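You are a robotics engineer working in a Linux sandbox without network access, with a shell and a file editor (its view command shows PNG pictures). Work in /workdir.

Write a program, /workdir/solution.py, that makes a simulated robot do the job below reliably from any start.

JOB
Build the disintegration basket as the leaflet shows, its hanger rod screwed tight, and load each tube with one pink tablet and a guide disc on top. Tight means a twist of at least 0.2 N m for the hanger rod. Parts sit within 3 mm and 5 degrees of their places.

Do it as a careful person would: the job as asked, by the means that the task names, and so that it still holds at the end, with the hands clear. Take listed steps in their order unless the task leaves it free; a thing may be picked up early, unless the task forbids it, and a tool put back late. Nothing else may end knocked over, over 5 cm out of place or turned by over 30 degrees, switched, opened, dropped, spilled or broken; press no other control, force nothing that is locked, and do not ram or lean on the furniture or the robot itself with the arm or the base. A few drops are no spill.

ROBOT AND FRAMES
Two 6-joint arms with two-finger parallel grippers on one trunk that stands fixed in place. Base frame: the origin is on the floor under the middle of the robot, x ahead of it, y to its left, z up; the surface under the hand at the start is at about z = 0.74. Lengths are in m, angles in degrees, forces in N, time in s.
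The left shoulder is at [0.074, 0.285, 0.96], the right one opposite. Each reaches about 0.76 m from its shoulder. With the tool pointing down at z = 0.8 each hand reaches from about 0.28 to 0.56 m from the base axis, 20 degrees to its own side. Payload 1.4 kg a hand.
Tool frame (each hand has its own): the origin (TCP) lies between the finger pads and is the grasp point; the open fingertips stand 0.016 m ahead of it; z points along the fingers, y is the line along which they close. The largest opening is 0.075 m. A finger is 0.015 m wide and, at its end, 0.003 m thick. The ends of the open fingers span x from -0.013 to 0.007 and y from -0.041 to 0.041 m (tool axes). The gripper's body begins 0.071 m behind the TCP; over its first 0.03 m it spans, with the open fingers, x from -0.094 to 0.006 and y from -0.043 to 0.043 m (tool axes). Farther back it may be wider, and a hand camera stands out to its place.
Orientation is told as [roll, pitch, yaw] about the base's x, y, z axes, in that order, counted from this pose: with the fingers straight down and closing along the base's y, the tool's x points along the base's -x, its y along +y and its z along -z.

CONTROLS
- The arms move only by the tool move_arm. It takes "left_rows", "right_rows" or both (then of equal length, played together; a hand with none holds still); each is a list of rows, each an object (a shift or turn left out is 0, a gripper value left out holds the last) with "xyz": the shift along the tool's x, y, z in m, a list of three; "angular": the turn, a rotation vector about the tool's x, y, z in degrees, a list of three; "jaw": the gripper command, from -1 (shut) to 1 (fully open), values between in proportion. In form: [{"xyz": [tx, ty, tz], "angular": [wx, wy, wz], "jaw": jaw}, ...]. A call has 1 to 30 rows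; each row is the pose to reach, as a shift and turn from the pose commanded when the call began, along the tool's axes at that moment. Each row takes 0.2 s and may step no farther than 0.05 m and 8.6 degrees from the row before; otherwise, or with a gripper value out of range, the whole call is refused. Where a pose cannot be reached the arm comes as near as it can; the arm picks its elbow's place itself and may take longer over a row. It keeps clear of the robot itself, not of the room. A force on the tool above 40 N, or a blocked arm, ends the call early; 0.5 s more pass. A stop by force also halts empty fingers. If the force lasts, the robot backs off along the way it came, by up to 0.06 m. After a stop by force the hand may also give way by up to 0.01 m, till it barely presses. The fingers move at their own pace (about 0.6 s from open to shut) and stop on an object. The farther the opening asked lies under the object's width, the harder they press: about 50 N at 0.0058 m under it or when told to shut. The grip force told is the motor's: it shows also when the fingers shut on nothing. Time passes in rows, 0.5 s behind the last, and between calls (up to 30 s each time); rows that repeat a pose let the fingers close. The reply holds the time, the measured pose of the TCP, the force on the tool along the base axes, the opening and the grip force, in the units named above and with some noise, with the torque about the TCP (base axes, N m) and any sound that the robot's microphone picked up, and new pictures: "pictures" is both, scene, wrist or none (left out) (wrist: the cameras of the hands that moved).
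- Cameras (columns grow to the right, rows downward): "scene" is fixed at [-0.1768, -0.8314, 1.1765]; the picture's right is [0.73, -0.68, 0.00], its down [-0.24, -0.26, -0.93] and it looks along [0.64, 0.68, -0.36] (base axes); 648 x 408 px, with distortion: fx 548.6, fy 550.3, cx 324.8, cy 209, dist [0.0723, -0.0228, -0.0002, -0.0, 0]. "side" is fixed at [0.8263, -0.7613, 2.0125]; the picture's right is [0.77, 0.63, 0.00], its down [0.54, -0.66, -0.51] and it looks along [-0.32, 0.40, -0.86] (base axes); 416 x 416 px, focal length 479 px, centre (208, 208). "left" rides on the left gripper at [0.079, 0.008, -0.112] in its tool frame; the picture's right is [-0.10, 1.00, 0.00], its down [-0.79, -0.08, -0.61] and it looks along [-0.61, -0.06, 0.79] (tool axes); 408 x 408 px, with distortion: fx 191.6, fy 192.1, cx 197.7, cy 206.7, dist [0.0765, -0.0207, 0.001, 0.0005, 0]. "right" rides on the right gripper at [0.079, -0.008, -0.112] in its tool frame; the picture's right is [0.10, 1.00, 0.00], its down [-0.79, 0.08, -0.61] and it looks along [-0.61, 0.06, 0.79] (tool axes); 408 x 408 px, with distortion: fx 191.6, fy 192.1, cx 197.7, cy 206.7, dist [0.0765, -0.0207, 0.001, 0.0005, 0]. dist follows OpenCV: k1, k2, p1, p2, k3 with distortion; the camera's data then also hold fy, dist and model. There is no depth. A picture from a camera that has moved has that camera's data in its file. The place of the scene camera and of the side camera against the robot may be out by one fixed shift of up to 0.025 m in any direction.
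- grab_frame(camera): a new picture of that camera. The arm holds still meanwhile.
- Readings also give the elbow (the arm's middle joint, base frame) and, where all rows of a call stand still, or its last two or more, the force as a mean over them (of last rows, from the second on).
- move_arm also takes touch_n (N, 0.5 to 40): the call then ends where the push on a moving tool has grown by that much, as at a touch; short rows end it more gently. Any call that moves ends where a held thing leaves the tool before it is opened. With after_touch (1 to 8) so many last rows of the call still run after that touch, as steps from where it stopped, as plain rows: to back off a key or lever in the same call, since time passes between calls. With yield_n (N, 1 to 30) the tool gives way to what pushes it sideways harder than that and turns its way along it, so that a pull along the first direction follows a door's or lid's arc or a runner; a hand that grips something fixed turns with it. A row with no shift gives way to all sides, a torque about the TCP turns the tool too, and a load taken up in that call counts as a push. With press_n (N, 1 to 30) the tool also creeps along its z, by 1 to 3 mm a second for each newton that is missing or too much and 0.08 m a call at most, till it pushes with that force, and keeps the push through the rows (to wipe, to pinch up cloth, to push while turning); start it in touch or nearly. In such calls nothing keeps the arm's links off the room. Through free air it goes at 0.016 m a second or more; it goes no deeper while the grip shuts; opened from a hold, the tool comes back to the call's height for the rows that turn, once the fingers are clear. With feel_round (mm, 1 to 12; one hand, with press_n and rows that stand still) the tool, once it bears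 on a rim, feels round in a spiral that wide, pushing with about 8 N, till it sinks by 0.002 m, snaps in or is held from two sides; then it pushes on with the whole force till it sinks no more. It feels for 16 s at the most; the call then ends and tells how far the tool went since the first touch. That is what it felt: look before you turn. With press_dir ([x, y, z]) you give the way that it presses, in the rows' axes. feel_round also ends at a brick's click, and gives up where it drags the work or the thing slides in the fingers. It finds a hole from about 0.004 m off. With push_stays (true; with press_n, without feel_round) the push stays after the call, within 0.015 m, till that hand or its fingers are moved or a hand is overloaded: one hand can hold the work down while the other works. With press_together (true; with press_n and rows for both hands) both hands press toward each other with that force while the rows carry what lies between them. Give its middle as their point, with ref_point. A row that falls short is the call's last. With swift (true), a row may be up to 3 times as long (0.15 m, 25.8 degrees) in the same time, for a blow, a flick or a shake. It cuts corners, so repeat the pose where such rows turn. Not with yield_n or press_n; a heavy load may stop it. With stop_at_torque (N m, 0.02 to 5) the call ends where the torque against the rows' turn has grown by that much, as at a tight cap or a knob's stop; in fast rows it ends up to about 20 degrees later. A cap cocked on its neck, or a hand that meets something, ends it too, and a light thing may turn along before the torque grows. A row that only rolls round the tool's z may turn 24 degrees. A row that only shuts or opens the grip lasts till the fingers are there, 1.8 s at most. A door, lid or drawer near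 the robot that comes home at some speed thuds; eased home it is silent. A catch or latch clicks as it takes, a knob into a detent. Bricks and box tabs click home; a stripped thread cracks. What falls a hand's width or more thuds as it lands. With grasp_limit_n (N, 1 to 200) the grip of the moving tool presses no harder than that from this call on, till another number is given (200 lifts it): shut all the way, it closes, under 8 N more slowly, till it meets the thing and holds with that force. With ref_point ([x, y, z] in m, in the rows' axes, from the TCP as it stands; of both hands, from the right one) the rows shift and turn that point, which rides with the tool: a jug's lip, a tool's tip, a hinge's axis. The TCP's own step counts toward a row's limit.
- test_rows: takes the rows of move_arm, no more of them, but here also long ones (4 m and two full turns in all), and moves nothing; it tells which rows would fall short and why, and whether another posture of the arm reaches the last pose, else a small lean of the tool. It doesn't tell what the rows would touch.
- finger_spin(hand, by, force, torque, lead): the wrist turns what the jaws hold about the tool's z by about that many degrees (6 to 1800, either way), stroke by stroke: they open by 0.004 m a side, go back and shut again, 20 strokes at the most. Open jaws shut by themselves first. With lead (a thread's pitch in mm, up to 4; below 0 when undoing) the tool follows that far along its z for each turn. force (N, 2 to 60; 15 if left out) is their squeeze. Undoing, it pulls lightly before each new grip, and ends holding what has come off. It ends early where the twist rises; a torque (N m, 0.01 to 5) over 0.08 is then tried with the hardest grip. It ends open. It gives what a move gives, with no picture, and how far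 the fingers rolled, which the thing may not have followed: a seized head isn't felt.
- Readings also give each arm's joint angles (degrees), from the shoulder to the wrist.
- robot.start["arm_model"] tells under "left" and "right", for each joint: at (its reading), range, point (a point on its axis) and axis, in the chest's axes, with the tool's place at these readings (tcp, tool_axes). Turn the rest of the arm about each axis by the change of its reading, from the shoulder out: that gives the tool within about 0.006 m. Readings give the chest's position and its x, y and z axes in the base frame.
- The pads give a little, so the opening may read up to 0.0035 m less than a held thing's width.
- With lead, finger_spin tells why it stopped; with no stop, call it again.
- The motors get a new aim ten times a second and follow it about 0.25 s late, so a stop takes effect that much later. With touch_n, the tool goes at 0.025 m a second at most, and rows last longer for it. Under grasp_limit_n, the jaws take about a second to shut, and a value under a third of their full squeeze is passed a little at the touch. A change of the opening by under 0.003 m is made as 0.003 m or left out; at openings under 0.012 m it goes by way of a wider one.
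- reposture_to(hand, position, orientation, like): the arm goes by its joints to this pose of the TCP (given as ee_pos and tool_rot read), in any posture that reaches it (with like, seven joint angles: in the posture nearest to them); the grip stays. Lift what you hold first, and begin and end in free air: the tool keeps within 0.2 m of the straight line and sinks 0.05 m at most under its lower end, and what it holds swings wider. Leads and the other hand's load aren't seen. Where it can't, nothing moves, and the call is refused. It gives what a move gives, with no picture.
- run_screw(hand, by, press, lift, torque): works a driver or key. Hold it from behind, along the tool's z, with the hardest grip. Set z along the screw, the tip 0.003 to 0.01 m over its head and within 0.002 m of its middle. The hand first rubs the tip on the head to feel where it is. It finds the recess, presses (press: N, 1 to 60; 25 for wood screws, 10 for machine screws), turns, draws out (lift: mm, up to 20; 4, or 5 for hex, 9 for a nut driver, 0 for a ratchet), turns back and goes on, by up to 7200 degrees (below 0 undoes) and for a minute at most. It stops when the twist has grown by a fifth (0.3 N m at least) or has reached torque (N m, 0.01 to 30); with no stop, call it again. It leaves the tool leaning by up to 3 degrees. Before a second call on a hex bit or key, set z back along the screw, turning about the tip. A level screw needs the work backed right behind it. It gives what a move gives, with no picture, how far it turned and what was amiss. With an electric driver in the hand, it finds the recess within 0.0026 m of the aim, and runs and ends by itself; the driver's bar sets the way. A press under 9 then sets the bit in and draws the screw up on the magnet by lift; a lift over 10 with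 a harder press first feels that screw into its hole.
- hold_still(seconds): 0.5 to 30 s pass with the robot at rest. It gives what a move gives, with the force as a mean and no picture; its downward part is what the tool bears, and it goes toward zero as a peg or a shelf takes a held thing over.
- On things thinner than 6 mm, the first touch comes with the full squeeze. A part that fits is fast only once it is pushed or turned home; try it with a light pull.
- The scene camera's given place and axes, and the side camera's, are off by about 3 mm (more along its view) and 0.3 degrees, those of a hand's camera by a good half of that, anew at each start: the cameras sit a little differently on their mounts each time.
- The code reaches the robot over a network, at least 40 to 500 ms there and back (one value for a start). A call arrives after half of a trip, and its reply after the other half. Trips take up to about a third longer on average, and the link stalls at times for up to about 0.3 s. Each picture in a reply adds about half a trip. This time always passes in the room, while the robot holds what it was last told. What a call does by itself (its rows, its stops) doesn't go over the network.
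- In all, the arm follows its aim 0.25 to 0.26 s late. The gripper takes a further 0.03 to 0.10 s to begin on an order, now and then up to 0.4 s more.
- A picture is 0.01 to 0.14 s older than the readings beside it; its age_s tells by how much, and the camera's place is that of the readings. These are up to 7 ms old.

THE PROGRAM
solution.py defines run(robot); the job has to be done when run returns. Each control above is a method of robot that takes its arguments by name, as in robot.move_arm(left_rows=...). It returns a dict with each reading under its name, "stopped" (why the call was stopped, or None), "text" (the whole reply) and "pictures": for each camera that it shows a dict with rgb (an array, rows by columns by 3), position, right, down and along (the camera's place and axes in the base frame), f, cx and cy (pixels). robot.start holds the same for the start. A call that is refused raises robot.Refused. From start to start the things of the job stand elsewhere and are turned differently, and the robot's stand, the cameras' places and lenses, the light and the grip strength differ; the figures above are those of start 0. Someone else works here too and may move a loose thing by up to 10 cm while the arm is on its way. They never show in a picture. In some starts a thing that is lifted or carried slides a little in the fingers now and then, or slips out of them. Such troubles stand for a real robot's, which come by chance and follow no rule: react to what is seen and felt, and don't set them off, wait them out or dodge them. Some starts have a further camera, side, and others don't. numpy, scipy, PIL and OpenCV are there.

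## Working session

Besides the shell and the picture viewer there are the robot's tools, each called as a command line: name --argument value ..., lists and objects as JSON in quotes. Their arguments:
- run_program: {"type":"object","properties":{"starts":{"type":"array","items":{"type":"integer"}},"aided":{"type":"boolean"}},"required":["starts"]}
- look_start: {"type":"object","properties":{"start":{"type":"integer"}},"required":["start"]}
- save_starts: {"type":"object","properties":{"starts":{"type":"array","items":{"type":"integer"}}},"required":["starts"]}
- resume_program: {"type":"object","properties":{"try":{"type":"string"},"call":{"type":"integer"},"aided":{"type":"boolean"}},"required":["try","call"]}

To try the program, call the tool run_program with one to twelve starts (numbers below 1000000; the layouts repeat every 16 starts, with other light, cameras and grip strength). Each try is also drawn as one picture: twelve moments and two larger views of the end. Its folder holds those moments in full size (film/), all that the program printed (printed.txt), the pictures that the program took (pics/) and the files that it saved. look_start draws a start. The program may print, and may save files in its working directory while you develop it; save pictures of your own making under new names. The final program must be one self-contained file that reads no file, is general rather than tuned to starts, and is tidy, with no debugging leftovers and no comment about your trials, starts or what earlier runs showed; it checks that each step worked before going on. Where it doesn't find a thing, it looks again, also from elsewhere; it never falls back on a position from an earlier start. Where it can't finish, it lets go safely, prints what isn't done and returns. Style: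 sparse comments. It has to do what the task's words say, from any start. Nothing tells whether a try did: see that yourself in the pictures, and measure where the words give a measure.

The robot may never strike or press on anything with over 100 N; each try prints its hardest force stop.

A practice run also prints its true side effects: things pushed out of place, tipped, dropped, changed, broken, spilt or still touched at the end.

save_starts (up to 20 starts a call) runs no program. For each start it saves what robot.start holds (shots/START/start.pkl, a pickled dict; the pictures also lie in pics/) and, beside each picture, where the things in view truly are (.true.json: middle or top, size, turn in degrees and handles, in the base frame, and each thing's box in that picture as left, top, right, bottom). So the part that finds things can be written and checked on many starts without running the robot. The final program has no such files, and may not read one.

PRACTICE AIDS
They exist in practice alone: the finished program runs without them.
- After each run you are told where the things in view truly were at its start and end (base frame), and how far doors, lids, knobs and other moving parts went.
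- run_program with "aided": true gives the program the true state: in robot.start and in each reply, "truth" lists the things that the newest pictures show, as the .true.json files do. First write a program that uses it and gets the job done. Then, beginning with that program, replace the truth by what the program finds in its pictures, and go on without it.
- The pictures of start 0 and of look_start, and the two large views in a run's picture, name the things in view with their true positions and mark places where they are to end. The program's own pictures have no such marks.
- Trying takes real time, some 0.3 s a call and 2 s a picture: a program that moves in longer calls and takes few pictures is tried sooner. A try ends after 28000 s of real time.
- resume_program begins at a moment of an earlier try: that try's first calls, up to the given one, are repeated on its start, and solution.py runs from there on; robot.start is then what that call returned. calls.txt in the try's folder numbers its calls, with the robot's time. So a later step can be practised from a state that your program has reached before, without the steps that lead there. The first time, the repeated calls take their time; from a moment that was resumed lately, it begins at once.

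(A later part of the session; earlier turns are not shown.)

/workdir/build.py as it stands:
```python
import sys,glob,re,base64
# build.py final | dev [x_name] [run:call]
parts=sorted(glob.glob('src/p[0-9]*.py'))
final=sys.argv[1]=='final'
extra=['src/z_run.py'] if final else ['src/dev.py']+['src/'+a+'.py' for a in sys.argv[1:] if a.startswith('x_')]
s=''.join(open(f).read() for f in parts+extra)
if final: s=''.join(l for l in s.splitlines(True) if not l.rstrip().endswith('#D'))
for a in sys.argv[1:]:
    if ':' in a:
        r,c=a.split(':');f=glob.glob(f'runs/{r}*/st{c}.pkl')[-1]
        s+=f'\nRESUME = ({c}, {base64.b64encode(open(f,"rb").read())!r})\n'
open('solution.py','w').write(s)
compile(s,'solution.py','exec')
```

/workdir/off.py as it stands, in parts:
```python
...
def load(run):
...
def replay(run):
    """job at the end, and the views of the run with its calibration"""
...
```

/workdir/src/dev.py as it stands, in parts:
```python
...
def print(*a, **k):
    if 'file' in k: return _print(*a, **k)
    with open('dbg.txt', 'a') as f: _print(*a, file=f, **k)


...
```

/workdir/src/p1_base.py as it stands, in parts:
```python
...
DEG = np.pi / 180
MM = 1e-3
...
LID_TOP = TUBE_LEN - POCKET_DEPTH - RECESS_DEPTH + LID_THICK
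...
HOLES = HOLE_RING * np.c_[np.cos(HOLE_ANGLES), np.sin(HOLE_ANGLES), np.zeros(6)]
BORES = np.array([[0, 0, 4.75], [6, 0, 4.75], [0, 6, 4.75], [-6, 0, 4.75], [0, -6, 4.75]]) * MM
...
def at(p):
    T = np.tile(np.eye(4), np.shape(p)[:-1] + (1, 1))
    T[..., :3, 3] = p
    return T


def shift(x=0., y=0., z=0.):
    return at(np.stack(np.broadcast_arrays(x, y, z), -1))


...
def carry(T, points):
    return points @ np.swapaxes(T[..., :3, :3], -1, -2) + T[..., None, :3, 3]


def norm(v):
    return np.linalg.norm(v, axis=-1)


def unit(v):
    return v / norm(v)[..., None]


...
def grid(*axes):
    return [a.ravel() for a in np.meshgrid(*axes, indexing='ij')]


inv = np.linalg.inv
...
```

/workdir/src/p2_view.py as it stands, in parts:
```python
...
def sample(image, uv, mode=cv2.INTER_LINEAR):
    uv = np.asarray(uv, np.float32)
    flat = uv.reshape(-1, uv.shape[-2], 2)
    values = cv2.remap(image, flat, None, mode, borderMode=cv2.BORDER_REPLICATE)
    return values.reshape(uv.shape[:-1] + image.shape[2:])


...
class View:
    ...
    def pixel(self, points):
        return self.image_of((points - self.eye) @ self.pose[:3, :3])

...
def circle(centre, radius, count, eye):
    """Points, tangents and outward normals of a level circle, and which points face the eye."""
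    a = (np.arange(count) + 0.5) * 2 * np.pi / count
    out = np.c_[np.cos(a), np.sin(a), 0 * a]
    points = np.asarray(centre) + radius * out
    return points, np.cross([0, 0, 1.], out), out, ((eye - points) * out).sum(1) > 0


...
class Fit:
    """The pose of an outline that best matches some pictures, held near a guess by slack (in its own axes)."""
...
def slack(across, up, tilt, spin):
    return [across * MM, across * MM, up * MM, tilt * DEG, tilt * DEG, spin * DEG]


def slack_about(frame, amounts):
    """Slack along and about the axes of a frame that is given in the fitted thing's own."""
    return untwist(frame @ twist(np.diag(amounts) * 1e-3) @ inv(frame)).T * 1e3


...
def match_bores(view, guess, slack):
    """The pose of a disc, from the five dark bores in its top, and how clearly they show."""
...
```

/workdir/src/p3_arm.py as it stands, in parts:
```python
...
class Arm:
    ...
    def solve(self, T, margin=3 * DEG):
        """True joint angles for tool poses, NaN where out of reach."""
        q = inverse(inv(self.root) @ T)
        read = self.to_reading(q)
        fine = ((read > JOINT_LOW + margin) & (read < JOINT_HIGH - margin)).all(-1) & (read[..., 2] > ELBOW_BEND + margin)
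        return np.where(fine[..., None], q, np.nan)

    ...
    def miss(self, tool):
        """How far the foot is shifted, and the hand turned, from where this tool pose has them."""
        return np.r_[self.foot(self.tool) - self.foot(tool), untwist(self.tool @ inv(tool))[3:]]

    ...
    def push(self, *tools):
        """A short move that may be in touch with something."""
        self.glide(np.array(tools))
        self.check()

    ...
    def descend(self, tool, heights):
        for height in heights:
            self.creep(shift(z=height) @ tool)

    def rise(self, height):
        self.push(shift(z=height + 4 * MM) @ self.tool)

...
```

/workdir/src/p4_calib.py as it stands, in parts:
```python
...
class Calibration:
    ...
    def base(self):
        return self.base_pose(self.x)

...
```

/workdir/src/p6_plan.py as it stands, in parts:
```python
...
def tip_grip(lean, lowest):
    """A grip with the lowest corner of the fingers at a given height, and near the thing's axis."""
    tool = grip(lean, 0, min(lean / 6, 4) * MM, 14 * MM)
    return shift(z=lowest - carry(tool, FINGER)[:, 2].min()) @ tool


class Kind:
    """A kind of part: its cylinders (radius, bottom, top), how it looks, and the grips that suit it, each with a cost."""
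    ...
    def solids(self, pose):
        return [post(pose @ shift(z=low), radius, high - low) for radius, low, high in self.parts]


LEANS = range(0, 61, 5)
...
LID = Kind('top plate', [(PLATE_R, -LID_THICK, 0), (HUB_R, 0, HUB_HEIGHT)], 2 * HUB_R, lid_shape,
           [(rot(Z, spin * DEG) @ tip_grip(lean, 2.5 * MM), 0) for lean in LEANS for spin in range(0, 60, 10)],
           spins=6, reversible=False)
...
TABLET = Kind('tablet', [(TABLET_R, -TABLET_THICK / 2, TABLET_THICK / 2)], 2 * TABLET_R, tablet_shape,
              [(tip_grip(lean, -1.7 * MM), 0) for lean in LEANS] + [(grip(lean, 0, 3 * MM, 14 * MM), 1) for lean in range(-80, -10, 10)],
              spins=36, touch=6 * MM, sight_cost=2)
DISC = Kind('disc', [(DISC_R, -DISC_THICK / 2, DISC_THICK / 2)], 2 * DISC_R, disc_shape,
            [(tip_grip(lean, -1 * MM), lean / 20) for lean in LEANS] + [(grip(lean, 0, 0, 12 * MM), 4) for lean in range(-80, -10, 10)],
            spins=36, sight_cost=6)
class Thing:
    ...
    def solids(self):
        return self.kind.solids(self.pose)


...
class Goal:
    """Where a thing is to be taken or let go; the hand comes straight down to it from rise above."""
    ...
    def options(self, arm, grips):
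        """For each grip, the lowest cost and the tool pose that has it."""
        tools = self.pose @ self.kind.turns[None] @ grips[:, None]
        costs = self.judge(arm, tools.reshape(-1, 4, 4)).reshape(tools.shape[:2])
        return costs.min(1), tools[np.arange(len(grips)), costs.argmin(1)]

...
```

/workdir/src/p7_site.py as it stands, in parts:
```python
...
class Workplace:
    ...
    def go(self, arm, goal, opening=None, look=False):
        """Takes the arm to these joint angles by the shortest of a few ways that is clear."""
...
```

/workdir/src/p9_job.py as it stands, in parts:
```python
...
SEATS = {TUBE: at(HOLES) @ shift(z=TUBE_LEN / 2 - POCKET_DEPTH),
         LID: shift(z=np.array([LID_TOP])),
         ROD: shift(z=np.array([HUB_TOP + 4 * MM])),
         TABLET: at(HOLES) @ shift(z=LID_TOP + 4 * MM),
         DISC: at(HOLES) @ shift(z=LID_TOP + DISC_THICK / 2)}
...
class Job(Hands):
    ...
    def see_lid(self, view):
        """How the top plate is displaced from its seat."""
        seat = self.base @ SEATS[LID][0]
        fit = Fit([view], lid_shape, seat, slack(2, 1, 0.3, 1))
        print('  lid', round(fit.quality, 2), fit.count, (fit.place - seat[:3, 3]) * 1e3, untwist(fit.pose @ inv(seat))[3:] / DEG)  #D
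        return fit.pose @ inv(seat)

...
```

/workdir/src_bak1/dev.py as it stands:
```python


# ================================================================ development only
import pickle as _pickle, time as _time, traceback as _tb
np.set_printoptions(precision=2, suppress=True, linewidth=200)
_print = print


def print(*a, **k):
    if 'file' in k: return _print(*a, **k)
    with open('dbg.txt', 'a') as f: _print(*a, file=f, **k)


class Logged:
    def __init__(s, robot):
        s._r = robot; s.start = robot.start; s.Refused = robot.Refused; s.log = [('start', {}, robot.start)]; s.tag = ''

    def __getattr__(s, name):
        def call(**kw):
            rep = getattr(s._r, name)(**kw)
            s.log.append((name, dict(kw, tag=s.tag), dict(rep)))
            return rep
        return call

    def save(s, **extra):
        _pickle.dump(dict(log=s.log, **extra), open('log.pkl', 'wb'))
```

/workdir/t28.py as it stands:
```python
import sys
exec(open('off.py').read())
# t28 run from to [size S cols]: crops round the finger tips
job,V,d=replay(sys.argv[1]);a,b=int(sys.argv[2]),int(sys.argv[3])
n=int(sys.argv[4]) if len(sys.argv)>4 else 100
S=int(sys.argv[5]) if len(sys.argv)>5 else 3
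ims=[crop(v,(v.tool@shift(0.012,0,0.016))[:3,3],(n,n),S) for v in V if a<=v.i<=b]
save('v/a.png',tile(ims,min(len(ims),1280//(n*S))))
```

View /workdir/v/a.png

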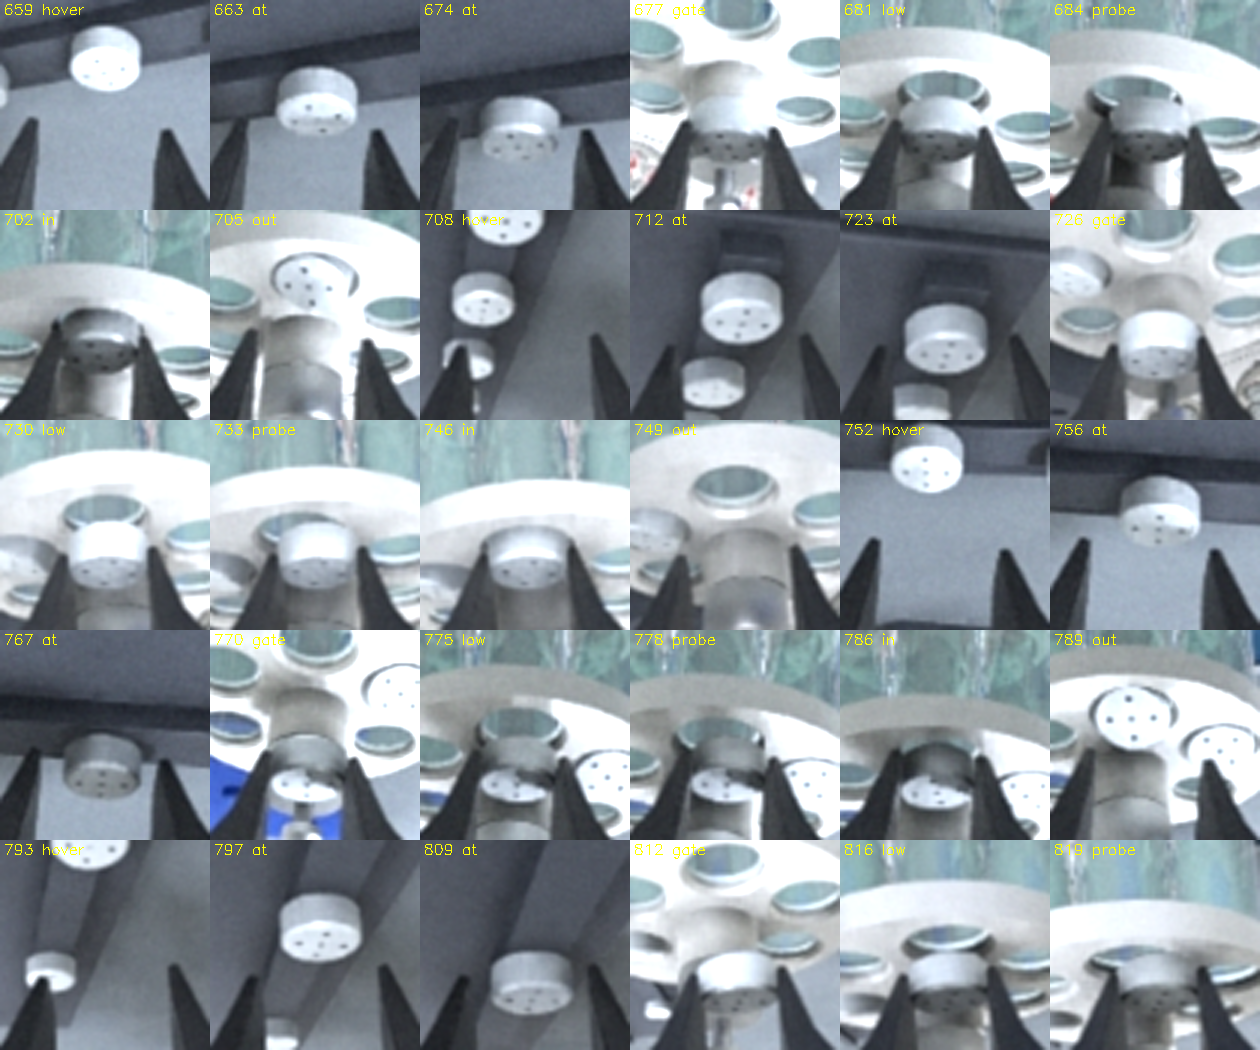

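```bash
cd /workdir && cat > t30.py <<'E'
import sys
exec(open('off.py').read())
# t30 run from to: truth of the disc near the lid, with the tool's reading
d=_pickle.load(open(glob.glob(f'/workdir/runs/{sys.argv[1]}*/log.pkl')[-1],'rb'))
for i,(n,kw,rep) in enumerate(d['log']):
    c=i+d['first']
    if not int(sys.argv[2])<=c<=int(sys.argv[3]) or n!='move_arm': continue
    side='left' if 'left_rows' in kw else 'right';p=np.array(rep[side+'_ee_pos'])
    s=sorted([t for t in rep.get('truth',[]) if 'disc' in t['name']],key=lambda t:norm(t['centre']-p))[:1]
    print(c,kw.get('tag'),p*1e3,rep[side+'_wrist_force'],[(t['centre'],t.get('tilt'),t['foot_top_z']) for t in s])
E
python t30.py 024 676 705;  sed -n '/^DISC 2/,/^DISC 1/p' runs/024*/dbg.txt | tail -32 | cut -c1-150
```

```text
676 at [ 422.4 -350.8  810. ] [2.0, 0.0, -0.9] [([0.428, -0.35, 0.793], 1, [0.789, 0.798])]
677 gate [420.5 -25.8 893.1] [-0.5, 0.4, 0.7] [([0.424, -0.024, 0.875], 1, [0.87, 0.88])]
678 gate [420.8 -25.3 879. ] [-0.2, 0.1, 0.6] [([0.425, -0.024, 0.861], 1, [0.856, 0.866])]
679 gate [420.  -25.9 872.5] [-0.3, 1.0, 0.2] [([0.424, -0.024, 0.855], 1, [0.85, 0.859])]
680 gate [419.8 -26.6 868.9] [-0.9, 0.0, 0.6] [([0.424, -0.025, 0.851], 1, [0.846, 0.856])]
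682 low [419.1 -23.  866.1] [1.4, 0.1, 1.1] [([0.425, -0.023, 0.848], 1, [0.843, 0.853])]
683 low [419.2 -18.  863.8] [0.8, -0.3, 4.2] [([0.425, -0.018, 0.846], 2, [0.841, 0.852])]
685 probe [414.8 -21.7 865.2] [0.4, -0.1, -1.5] [([0.42, -0.022, 0.847], 1, [0.842, 0.852])]
686 probe [414.6 -23.5 867.7] [1.1, 2.4, -0.5] [([0.419, -0.022, 0.849], 0, [0.844, 0.854])]
687 probe [416.5 -26.9 868.1] [0.5, 1.1, -0.6] [([0.421, -0.025, 0.85], 0, [0.845, 0.855])]
688 probe [417.3 -28.  868.4] [-1.4, -0.4, 0.3] [([0.421, -0.026, 0.851], 0, [0.846, 0.855])]
689 probe [419.3 -26.9 870.1] [0.1, 0.2, 2.2] [([0.423, -0.025, 0.852], 1, [0.847, 0.857])]
690 probe [419.  -26.8 868.6] [-0.1, -0.2, 1.8] [([0.423, -0.025, 0.851], 1, [0.846, 0.856])]
691 probe [416.7 -28.5 864.5] [0.8, 0.9, 0.4] [([0.421, -0.027, 0.847], 1, [0.842, 0.852])]
692 probe [416.5 -28.8 865.7] [-4.6, -3.5, -0.5] [([0.421, -0.027, 0.848], 0, [0.843, 0.853])]
693 probe [417.5 -26.8 866.8] [1.0, 0.8, 0.2] [([0.422, -0.026, 0.849], 1, [0.844, 0.854])]
694 probe [418.3 -25.6 865.1] [-0.7, 0.1, 1.9] [([0.424, -0.025, 0.847], 1, [0.842, 0.852])]
695 probe [418.1 -25.4 861.8] [-0.2, -0.4, 3.0] [([0.424, -0.025, 0.844], 4, [0.838, 0.849])]
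696 probe [415.9 -27.1 865.2] [0.7, 0.0, -1.0] [([0.421, -0.027, 0.847], 3, [0.842, 0.852])]
697 probe [418.1 -25.1 870.2] [1.9, 0.8, 0.5] [([0.423, -0.025, 0.852], 3, [0.846, 0.857])]
698 probe [417.6 -24.9 868.9] [6.4, 2.9, 0.6] [([0.423, -0.025, 0.851], 3, [0.845, 0.856])]
699 probe [416.2 -26.  866.4] [1.5, 0.4, 0.1] [([0.422, -0.026, 0.848], 3, [0.843, 0.854])]
700 probe [417.5 -24.2 864.3] [0.1, -0.3, 0.9] [([0.423, -0.024, 0.846], 4, [0.841, 0.852])]
701 probe [417.8 -24.1 861.4] [0.7, -0.8, 3.1] [([0.423, -0.024, 0.844], 4, [0.838, 0.849])]
703 in [417.9 -24.7 860.5] [-1.2, -1.5, 1.6] [([0.423, -0.025, 0.839], 17, [0.831, 0.848])]
704 in [416.8 -26.  879.3] [0.9, 0.6, -0.3] [([0.423, -0.025, 0.84], 17, [0.831, 0.848])]
   glide [ 0.44  0.3  -0.16 -0.03  0.29 -0.08] lead [-0.63 -1.77 -3.92  0.17  0.66  3.18] 0.0 [-0.3, 1.0, 0.2] 
   glide [ 0.27 -0.41  0.24  0.02  0.2  -0.08] lead [-0.95 -1.99 -3.81  0.17  0.66  3.18] 0.0 [-0.9, 0.0, 0.6] 
  load 0.12 [ 0.32  0.02 -0.49] [-0.27  0.53  0.16]
  lid 0.73 98 [-0.63 -0.22 -0.75] [ 0.14  0.18 -1.36]
   glide [ 2.58 -2.38 -1.14  0.19  0.38 -0.35] lead [-2.23 -0.28 -3.99  0.17  0.66  3.18] 0.3 [1.4, 0.1, 1.1] 
   glide [ 2.98  2.79  5.52  0.75 -0.43  0.02] lead [-4.16  1.5  -3.13  0.17  0.66  3.18] 0.3 [0.8, -0.3, 4.2] 
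  load 0.12 [-0.35  0.    0.42] [ 0.19 -0.41 -0.12]
  lid 0.7 92 [-0.65 -0.56 -1.11] [ 0.11  0.19 -1.52]
  probe [ 1.54  0.93 -0.91] [2.99 7.19 0.  ]
   glide [-1.96 -1.3  -8.12 -0.49  1.02 -0.01] lead [-4.16  1.5  -3.13  0.17  0.66  3.18] 0.3 [0.4, -0.1, -1.5] 
   glide [-3.44  3.94 -4.33  0.06  0.51  0.3 ] lead [-4.16  1.5  -3.13  0.17  0.66  3.18] 0.0 [1.1, 2.4, -0.5] 
   glide [-1.55  0.58  0.6   0.14  0.56  0.06] lead [-1.58 -1.46  0.12  0.17  0.66  3.18] 0.0 [0.5, 1.1, -0.6] 
   glide [-0.79 -0.53  0.91  0.09  0.64  0.05] lead [-0.42 -1.89 -0.33  0.17  0.66  3.18] 0.0 [-1.4, -0.4, 0.3] 
   glide [1.33 0.65 2.62 0.29 0.3  0.06] lead [ 0.18 -1.49 -1.01  0.17  0.66  3.18] 0.0 [0.1, 0.2, 2.2] 
   glide [1.05 0.77 1.12 0.42 0.26 0.11] lead [-0.82 -1.98 -2.98  0.17  0.66  3.18] 0.0 [-0.1, -0.2, 1.8] 
   glide [-1.14 -1.27 -2.98  0.19  0.47  0.02] lead [-1.61 -2.55 -3.82  0.17  0.66  3.18] 0.04 [0.8, 0.9, 0.4] 
   glide [-1.59 -1.41 -1.8   0.04  0.73  0.05] lead [-0.75 -1.6  -1.58  0.17  0.66  3.18] 0.01 [-4.6, -3.5, -0.5] 
   glide [ 0.44 -0.47 -0.68  0.22  0.26  0.02] lead [ 0.44 -0.54 -0.23  0.14  0.12  3.14] 0.19 [1.0, 0.8, 0.2] 
   glide [ 1.68  0.5   4.84  0.59 -0.21  0.02] lead [-0.29  0.34  0.28  0.14  0.12  3.14] 0.24 [-0.7, 0.1, 1.9] 
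   glide [ 1.68  0.41  6.53  0.59 -0.21 -0.02] lead [-0.29  0.34  0.28  0.14  0.12  3.14] 0.28 [-0.2, -0.4, 3.0] 
  enter [0. 0. 0.] [ 1.68  0.41 -2.17]
   glide [-0.7  -1.56 -2.29 -0.    0.47 -0.05] lead [-0.29  0.34  0.28  0.14  0.12  3.14] 0.3 [0.7, 0.0, -1.0] 
   glide [1.61 0.56 2.72 0.27 0.17 0.01] lead [0.23 1.51 2.   0.14 0.12 3.14] 0.3 [1.9, 0.8, 0.5] 
   glide [ 1.18  0.78  1.43  0.37 -0.    0.01] lead [-0.98  1.09 -0.04  0.14  0.12  3.14] 0.3 [6.4, 2.9, 0.6] 
   glide [-0.33 -0.3  -1.07  0.27  0.17  0.02] lead [-1.87  0.5  -1.12  0.14  0.12  3.14] 0.29 [1.5, 0.4, 0.1] 
   glide [ 1.18  1.51  4.03  0.52 -0.26  0.11] lead [-1.62  0.73 -0.32  0.14  0.12  3.14] 0.3 [0.1, -0.3, 0.9] 
   glide [ 1.4   1.69  6.11  0.52 -0.25  0.13] lead [-1.62  0.73 -0.32  0.14  0.12  3.14] 0.28 [0.7, -0.8, 3.1] 
  enter [-0.  0.  0.] [ 1.4   1.69 -2.59]
   glide [ -1.36  -0.84 -10.07  -0.47   0.63  -0.01] lead [-2.93 -0.42 -5.46 -0.12  0.41  3.09] 0.25 [0.9, 0.6, -0.3] 
  lid 0.78 115 [-0.29 -0.64 -0.66] [ 0.21  0.07 -1.76]
DUMP 705
DISC 1 [ 381.32 -171.34  758.91] ('left', np.float64(5.3), True, np.float64(30.044003742999116), np.float64(29.99999999999999)) call 705
```

```bash
cd /workdir && cat > src/x_3.py <<'E'

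POKE = Kind('fingertip', [(0.1 * MM, -5 * MM, -4 * MM)], 0, None, [(tip_grip(lean, 0), lean / 20) for lean in LEANS], spins=36, reversible=False, sight_cost=0)


def tr(job, arm, p):
    s = sorted([t for t in arm.reply.get('truth', []) if 'disc' in t['name']], key=lambda t: norm(t['centre'][:2] - p[:2] - [.008, .003]))[:1]
    return [(t['centre'], t.get('tilt'), t['foot_top_z']) for t in s], arm.reply[arm.side + '_wrist_force']


def main(job):
    for k in (2, 3):
        hole = job.base @ at(HOLES[k]) @ shift(z=LID_TOP)
        goal = Goal(DISC, hole @ shift(z=4.75 * MM), job.solids(), 0.025, 0)
        poke = Goal(TABLET, hole @ shift(z=4 * MM), job.solids(), 0.025, -6 * MM)
        arm = job.arms[1]
        grips = np.array([tip_grip(lean, 3.6 * MM) for lean in LEANS])
        costs, tools = poke.options(arm, grips)
        j = (costs + np.array(LEANS) / 20).argmin()
        tool = shift(z=-7.6 * MM) @ tools[j]
        print('POKE', k, LEANS[j], costs[j])
        for attempt in range(4):
            job.robot.tag = 'poke'
            view = job.go(arm, arm.solve(shift(z=.03) @ tool), 0, look=True)
            moved = job.see_lid(view)
            pose, clear = match_bores(view, moved @ hole @ shift(z=-1.5 * MM), np.diag(slack(1, 1, 14, 0.01)))
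            print('BORES', clear, (pose - moved @ hole)[:3, 3] * 1e3, np.arcsin(pose[:2, 2]) / DEG, tr(job, arm, hole[:3, 3]))
            if tr(job, arm, hole[:3, 3])[0][0][0][2] < .8: break
            high = -unit(pose[:3, 2] * [1, 1, 0])
            top = carry(pose, BORES[:1])[0]
            start = at(top + 3 * MM * high - hole[:3, 3]) @ tool
            arm.descend(start, (.015, .009, .006))
            for step in ([0, -3], [3, -3], [6, -3], [9, -3], [12, -3], [15, -1], [15, 8]):
                arm.push(at(high * step[0] * MM) @ shift(z=step[1] * MM) @ start)
                d = arm.miss(start)[:3] * 1e3
                print('WIPE', step, round(d @ high, 1), round(d[2], 1), tr(job, arm, hole[:3, 3]))
            arm.rise(.02)
E
python build.py dev x_3 024:789
```

```text
(no output)
```

resume_program --try "024_start33" --call 789 --aided true

```text
start 33: the program ran to its end; ended at 1618 s after 38 calls; force stops 0; side effects: none; picture: runs/025_start33/film.png
truly, at the start (base frame, m): basket tube middle [0.637, 0.297, 0.779], turned 123.0 degrees; pink test tablet middle [0.325, 0.004, 0.743], turned 130.0 degrees; guide disc middle [0.389, -0.171, 0.759], turned -77.0 degrees; basket tube middle [0.428, 0.116, 0.779], turned 140.0 degrees; pink test tablet middle [0.528, -0.242, 0.743], turned 159.0 degrees; guide disc middle [0.399, -0.216, 0.759], turned -77.0 degrees; basket tube middle [0.596, -0.061, 0.779], turned 158.0 degrees; pink test tablet middle [0.503, -0.126, 0.743], turned 41.0 degrees; guide disc middle [0.41, -0.261, 0.759], turned -77.0 degrees; basket tube middle [0.52, 0.389, 0.779], turned 62.0 degrees; pink test tablet middle [0.373, -0.252, 0.749], turned -6.0 degrees; guide disc middle [0.42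, -0.306, 0.759], turned -77.0 degrees; basket tube middle [0.276, 0.033, 0.779], turned -45.0 degrees; pink test tablet middle [0.266, -0.331, 0.743], turned -142.0 degrees; guide disc middle [0.43, -0.351, 0.759], turned -77.0 degrees; basket tube middle [0.5, 0.103, 0.779], turned -65.0 degrees
truly, at the end (base frame, m): basket tube middle [0.424, -0.025, 0.799], turned 63.0 degrees; guide disc middle [0.424, 0.005, 0.771], turned -55.0 degrees; basket tube middle [0.477, 0.005, 0.799], turned 129.0 degrees; pink test tablet middle [0.479, 0.005, 0.763], turned 178.0 degrees; guide disc middle [0.4, -0.216, 0.759], turned -77.0 degrees; basket tube middle [0.424, 0.005, 0.799], turned 167.0 degrees; pink test tablet middle [0.451, 0.021, 0.763], turned 108.0 degrees; guide disc middle [0.45, -0.041, 0.771], turned 16.0 degrees; basket tube middle [0.45, 0.021, 0.799], turned 20.0 degrees; guide disc middle [0.42, -0.306, 0.759], turned -77.0 degrees; basket tube middle [0.477, -0.026, 0.799], turned -25.0 degrees; guide disc middle [0.424, -0.025, 0.771], turned -47.0 degrees; basket tube middle [0.451, -0.041, 0.799], turned -65.0 degrees; guide disc middle [0.44, -0.395, 0.759], turned -77.0 degrees; top plate middle [0.45, -0.01, 0.845], turned 149.0 degrees; hanger rod middle [0.45, -0.01, 0.83], turned -82.0 degrees
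```

```bash
cd /workdir && grep -v "glide\|DUMP\|  go \|  lid" runs/025*/dbg.txt | sed 's/np.float64//g' | cut -c1-170 | head -150; python t28.py 025 658 990 90 3
```

```text
POKE 2 0 2.44133629184332
BORES 0.2640299 [ 0.56 -0.47 -2.45] [ 0.76 -9.61] ([([0.424, -0.025, 0.839], 18, [0.83, 0.848])], [-2.1, -2.6, 0.0])
WIPE [0, -3] 0.7 0.9 ([([0.424, -0.025, 0.839], 11, [0.832, 0.846])], [2.2, 0.9, 3.0])
WIPE [3, -3] 1.7 0.7 ([([0.424, -0.025, 0.84], 13, [0.832, 0.848])], [-0.9, -2.3, 2.0])
WIPE [6, -3] 4.4 -0.8 ([([0.424, -0.025, 0.839], 15, [0.831, 0.847])], [-1.6, -2.5, 0.2])
WIPE [9, -3] 7.0 -1.1 ([([0.424, -0.025, 0.839], 15, [0.831, 0.847])], [-0.9, -3.1, 0.2])
WIPE [12, -3] 10.3 -1.4 ([([0.424, -0.025, 0.839], 15, [0.831, 0.847])], [-2.7, -3.6, 0.3])
WIPE [15, -1] 14.5 -1.2 ([([0.423, -0.025, 0.84], 19, [0.832, 0.848])], [5.7, 4.6, -0.3])
WIPE [15, 8] 13.9 5.4 ([([0.423, -0.025, 0.84], 19, [0.832, 0.848])], [-1.2, -0.9, -1.8])
BORES 0.20641501 [ 0.59 -0.09 -1.58] [13.84 12.12] ([([0.423, -0.025, 0.84], 19, [0.832, 0.848])], [0.3, 0.0, 0.0])
WIPE [0, -3] -0.2 -0.7 ([([0.424, -0.025, 0.839], 14, [0.831, 0.847])], [1.8, 1.9, 1.1])
WIPE [3, -3] 0.1 -0.7 ([([0.424, -0.025, 0.839], 14, [0.831, 0.847])], [2.1, 2.5, 1.0])
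WIPE [6, -3] 0.4 -0.6 ([([0.424, -0.025, 0.839], 14, [0.831, 0.847])], [3.3, 3.2, 0.5])
WIPE [9, -3] 3.3 -0.4 ([([0.424, -0.025, 0.839], 11, [0.832, 0.846])], [1.8, 2.5, 0.2])
WIPE [12, -3] 9.9 -3.7 ([([0.424, -0.025, 0.771], 0, [0.766, 0.775])], [2.5, 2.1, 0.8])
WIPE [15, -1] 14.0 -3.1 ([([0.424, -0.025, 0.771], 0, [0.766, 0.775])], [3.0, 2.9, -0.1])
WIPE [15, 8] 15.5 5.6 ([([0.424, -0.025, 0.771], 0, [0.766, 0.775])], [-0.1, 0.2, -0.6])
BORES 0.14116263 [-2.63  0.68 -2.36] [-4.56 50.37] ([([0.424, -0.025, 0.771], 0, [0.766, 0.775])], [-1.5, -0.6, 0.2])
POKE 3 5 2.4036016896535295
BORES 0.19070995 [ 0.16 -0.16 -0.95] [  6.6  -24.13] ([([0.45, -0.041, 0.84], 26, [0.83, 0.849])], [-6.2, -3.2, -2.6])
WIPE [0, -3] -0.3 0.4 ([([0.45, -0.041, 0.84], 26, [0.83, 0.849])], [0.6, 1.0, 2.7])
WIPE [3, -3] -0.2 0.7 ([([0.45, -0.041, 0.84], 26, [0.83, 0.849])], [-1.8, -2.2, 0.2])
WIPE [6, -3] 1.3 1.3 ([([0.45, -0.041, 0.84], 24, [0.831, 0.849])], [-2.8, -2.8, 0.7])
WIPE [9, -3] 6.1 0.1 ([([0.45, -0.041, 0.771], 0, [0.766, 0.775])], [-2.6, -2.4, -0.6])
WIPE [12, -3] 9.1 -0.2 ([([0.45, -0.041, 0.771], 0, [0.766, 0.775])], [-1.4, -1.8, -1.1])
WIPE [15, -1] 10.8 1.4 ([([0.45, -0.041, 0.771], 0, [0.766, 0.775])], [-3.3, -0.8, -0.3])
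WIPE [15, 8] 11.7 12.0 ([([0.45, -0.041, 0.771], 0, [0.766, 0.775])], [-2.9, -2.3, -0.5])
BORES 0.016935935 [-1.18 -2.43 -1.69] [  9.71 -20.49] ([([0.45, -0.041, 0.771], 0, [0.766, 0.775])], [2.8, 3.0, 0.9])
```

View /workdir/v/a.png

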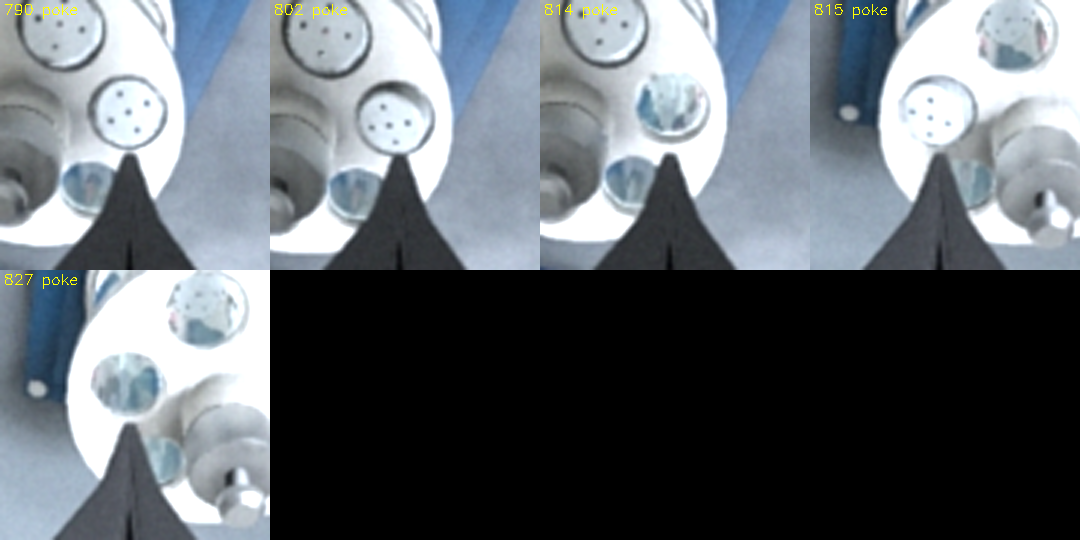

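```bash
cd /workdir && cat > t31.py <<'E'
exec(open('off.py').read())
for run in ('023','024','025'):
  job,V,d=replay(run)
  tubes=np.mean([np.mean([t['centre'] for t in r['truth'] if 'tube' in t['name']],0) for n,k,r in d['log'] if sum('tube' in t['name'] for t in r.get('truth',[]))==6],0)
  C=np.r_[tubes[:2],0.841]
  seat=job.base@SEATS[LID][0]
  for v in V:
    if v.i<659: continue
    if v.tag in('gate','low','probe','in') and 0:
        lid=Fit([v],lid_shape,seat,slack(2,1,.3,2)).pose
        tr=min([t for t in v.rep['truth'] if 'disc' in t['name']],key=lambda t:norm(t['centre']-C-(v.tool-lid)[:3,3]))
        p=lid[:3,3]+tr['centre']-C
        room=slack_about(inv(at(p))@v.tool,np.r_[np.array([1.5,.7,1.5])*MM,np.array([.7,3,.7])*DEG])
        T,c=match_bores(v,at(p),room);ray=unit(p-v.eye);e=T[:3,3]-p
        print(run,v.i,v.tag,v.arm.side,round(c,2),'ray',round(e@ray*1e3,1),'perp',round(norm(e-ray*(e@ray))*1e3,1),e*1e3,round(np.arccos(T[2,2])/DEG,1),tr['tilt'])
    if v.tag in('out','poke'):
        lid=Fit([v],lid_shape,seat,slack(2,1,.3,2)).pose
        s=''
        for h in HOLES:
            P=carry(lid,h[None])[0]
            if norm((P-v.tool[:3,3])[:2])>.015: continue
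            u,w=grid(np.arange(-6,6.1,1.5),np.arange(-6,6.1,1.5));pts=P+np.c_[u,w,0*u][np.hypot(u,w)<6.1]*MM
            col=sample(v.colour,v.pixel(pts));tint=(col[:,1]-col[:,0])/col[:,1]
            rim=sample(v.colour,v.pixel(circle(P,.0145,24,P)[0]));t0=np.median((rim[:,1]-rim[:,0])/rim[:,1])
            T,c=match_bores(v,at(P)@shift(z=-1.5*MM),np.diag(slack(.5,.5,14,.01)))
            tr=[t['tilt'] for t in v.rep['truth'] if 'disc' in t['name'] and norm(t['centre']-C-(P-lid[:3,3]))<.008]
            print(run,v.i,'tint',np.quantile(tint,[.25,.5,.75])-t0,'bores',round(c,2),round(np.arccos(T[2,2])/DEG),(T[:3,3]-P)*1e3,tr)
E
python t31.py; sed -i 's/ and 0:/:/; s/if v.tag in(.out.,.poke.):/if 0:/' t31.py; python t31.py
```

```text
023 695 tint [-0.01  0.    0.01] bores 0.01 40 [-0.59 -0.38 -1.84] []
023 731 tint [0.03 0.03 0.03] bores 0.31 31 [ 0.2  -0.17 -1.1 ] [31]
023 757 tint [0.03 0.03 0.04] bores 0.23 22 [-0.22  0.02 -1.41] [23]
024 705 tint [0.03 0.03 0.04] bores 0.17 16 [ 0.38 -0.43 -1.72] [17]
024 749 tint [0.08 0.12 0.12] bores 0.03 50 [-0.88  0.08 -2.16] []
024 789 tint [0.03 0.03 0.03] bores 0.28 24 [ 0.19 -0.03 -1.43] [24]
025 790 tint [0.03 0.03 0.04] bores 0.26 14 [ 0.16 -0.38 -1.99] [18]
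025 802 tint [0.03 0.03 0.03] bores 0.21 19 [ 0.48 -0.04 -1.63] [19]
025 814 tint [0.07 0.09 0.1 ] bores 0.12 58 [-0.14 -0.29 -2.07] []
025 815 tint [0.02 0.03 0.03] bores 0.19 25 [ 0.31 -0.09 -1.21] [26]
025 827 tint [0.1  0.11 0.18] bores 0.01 16 [ 0.09  0.74 -1.2 ] []
023 671 gate right 0.14 ray -0.5 perp 0.2 [-0.32 -0.38  0.29] 0.2 0
023 677 low right 0.01 ray -1.8 perp 4.1 [-3.39 -1.81 -2.28] 7.4 4
023 686 low right 0.01 ray 0.2 perp 0.4 [ 0.23 -0.27 -0.26] 0.2 3
023 691 low right 0.02 ray -0.4 perp 3.4 [-1.71 -1.55 -2.52] 1.6 4
023 707 gate right 0.1 ray -1.1 perp 0.4 [-0.82 -0.73  0.29] 1.3 1
023 719 low right 0.11 ray -0.8 perp 0.3 [-0.47 -0.27  0.61] 1.5 0
023 723 low right 0.09 ray -0.5 perp 0.4 [-0.55 -0.37 -0.17] 1.8 3
023 726 low right 0.07 ray -0.5 perp 0.7 [-0.39 -0.63 -0.39] 4.5 7
023 746 gate left 0.07 ray -0.5 perp 0.6 [-0.29  0.65 -0.15] 1.3 0
023 752 low left 0.03 ray 0.0 perp 0.8 [ 0.21  0.63 -0.39] 2.5 1
023 771 gate right 0.02 ray -2.6 perp 3.9 [-2.56 -3.93 -0.6 ] 2.8 1
023 775 low right 0.02 ray 0.6 perp 1.3 [-1.24  0.66 -0.13] 0.9 1
024 677 gate right 0.14 ray 0.3 perp 0.4 [ 0.41 -0.23 -0.19] 0.6 1
024 681 low right 0.12 ray -0.7 perp 0.2 [-0.62 -0.29  0.17] 0.5 1
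024 684 probe right 0.13 ray 0.4 perp 0.5 [ 0.63 -0.02  0.21] 2.0 2
024 702 in right 0.13 ray -0.1 perp 0.9 [-0.47 -0.07 -0.71] 2.1 5
024 726 gate left 0.05 ray -0.0 perp 0.3 [ 0.01  0.25 -0.19] 1.1 1
024 730 low left 0.07 ray -0.2 perp 0.3 [0.03 0.4  0.03] 0.1 1
024 733 probe left 0.06 ray 0.3 perp 0.0 [ 0.26 -0.2  -0.13] 0.7 1
024 746 in left 0.07 ray -0.0 perp 0.5 [0.33 0.36 0.17] 0.3 1
024 770 gate right 0.05 ray -0.7 perp 1.1 [ 0.26 -1.13 -0.62] 2.1 2
024 775 low right 0.05 ray -0.8 perp 0.9 [ 0.58 -1.05 -0.28] 1.0 2
024 778 probe right 0.06 ray -0.8 perp 0.5 [ 0.48 -0.86  0.15] 0.8 1
024 786 in right 0.07 ray -0.5 perp 0.3 [-0.1  -0.56 -0.05] 1.8 2
024 812 gate left 0.1 ray -1.6 perp 0.4 [-0.08  1.61  0.25] 3.1 2
024 816 low left 0.1 ray -1.0 perp 0.8 [-0.2   1.14 -0.39] 0.8 3
024 819 probe left 0.11 ray -0.7 perp 1.0 [-0.29  0.99 -0.63] 0.5 3
```

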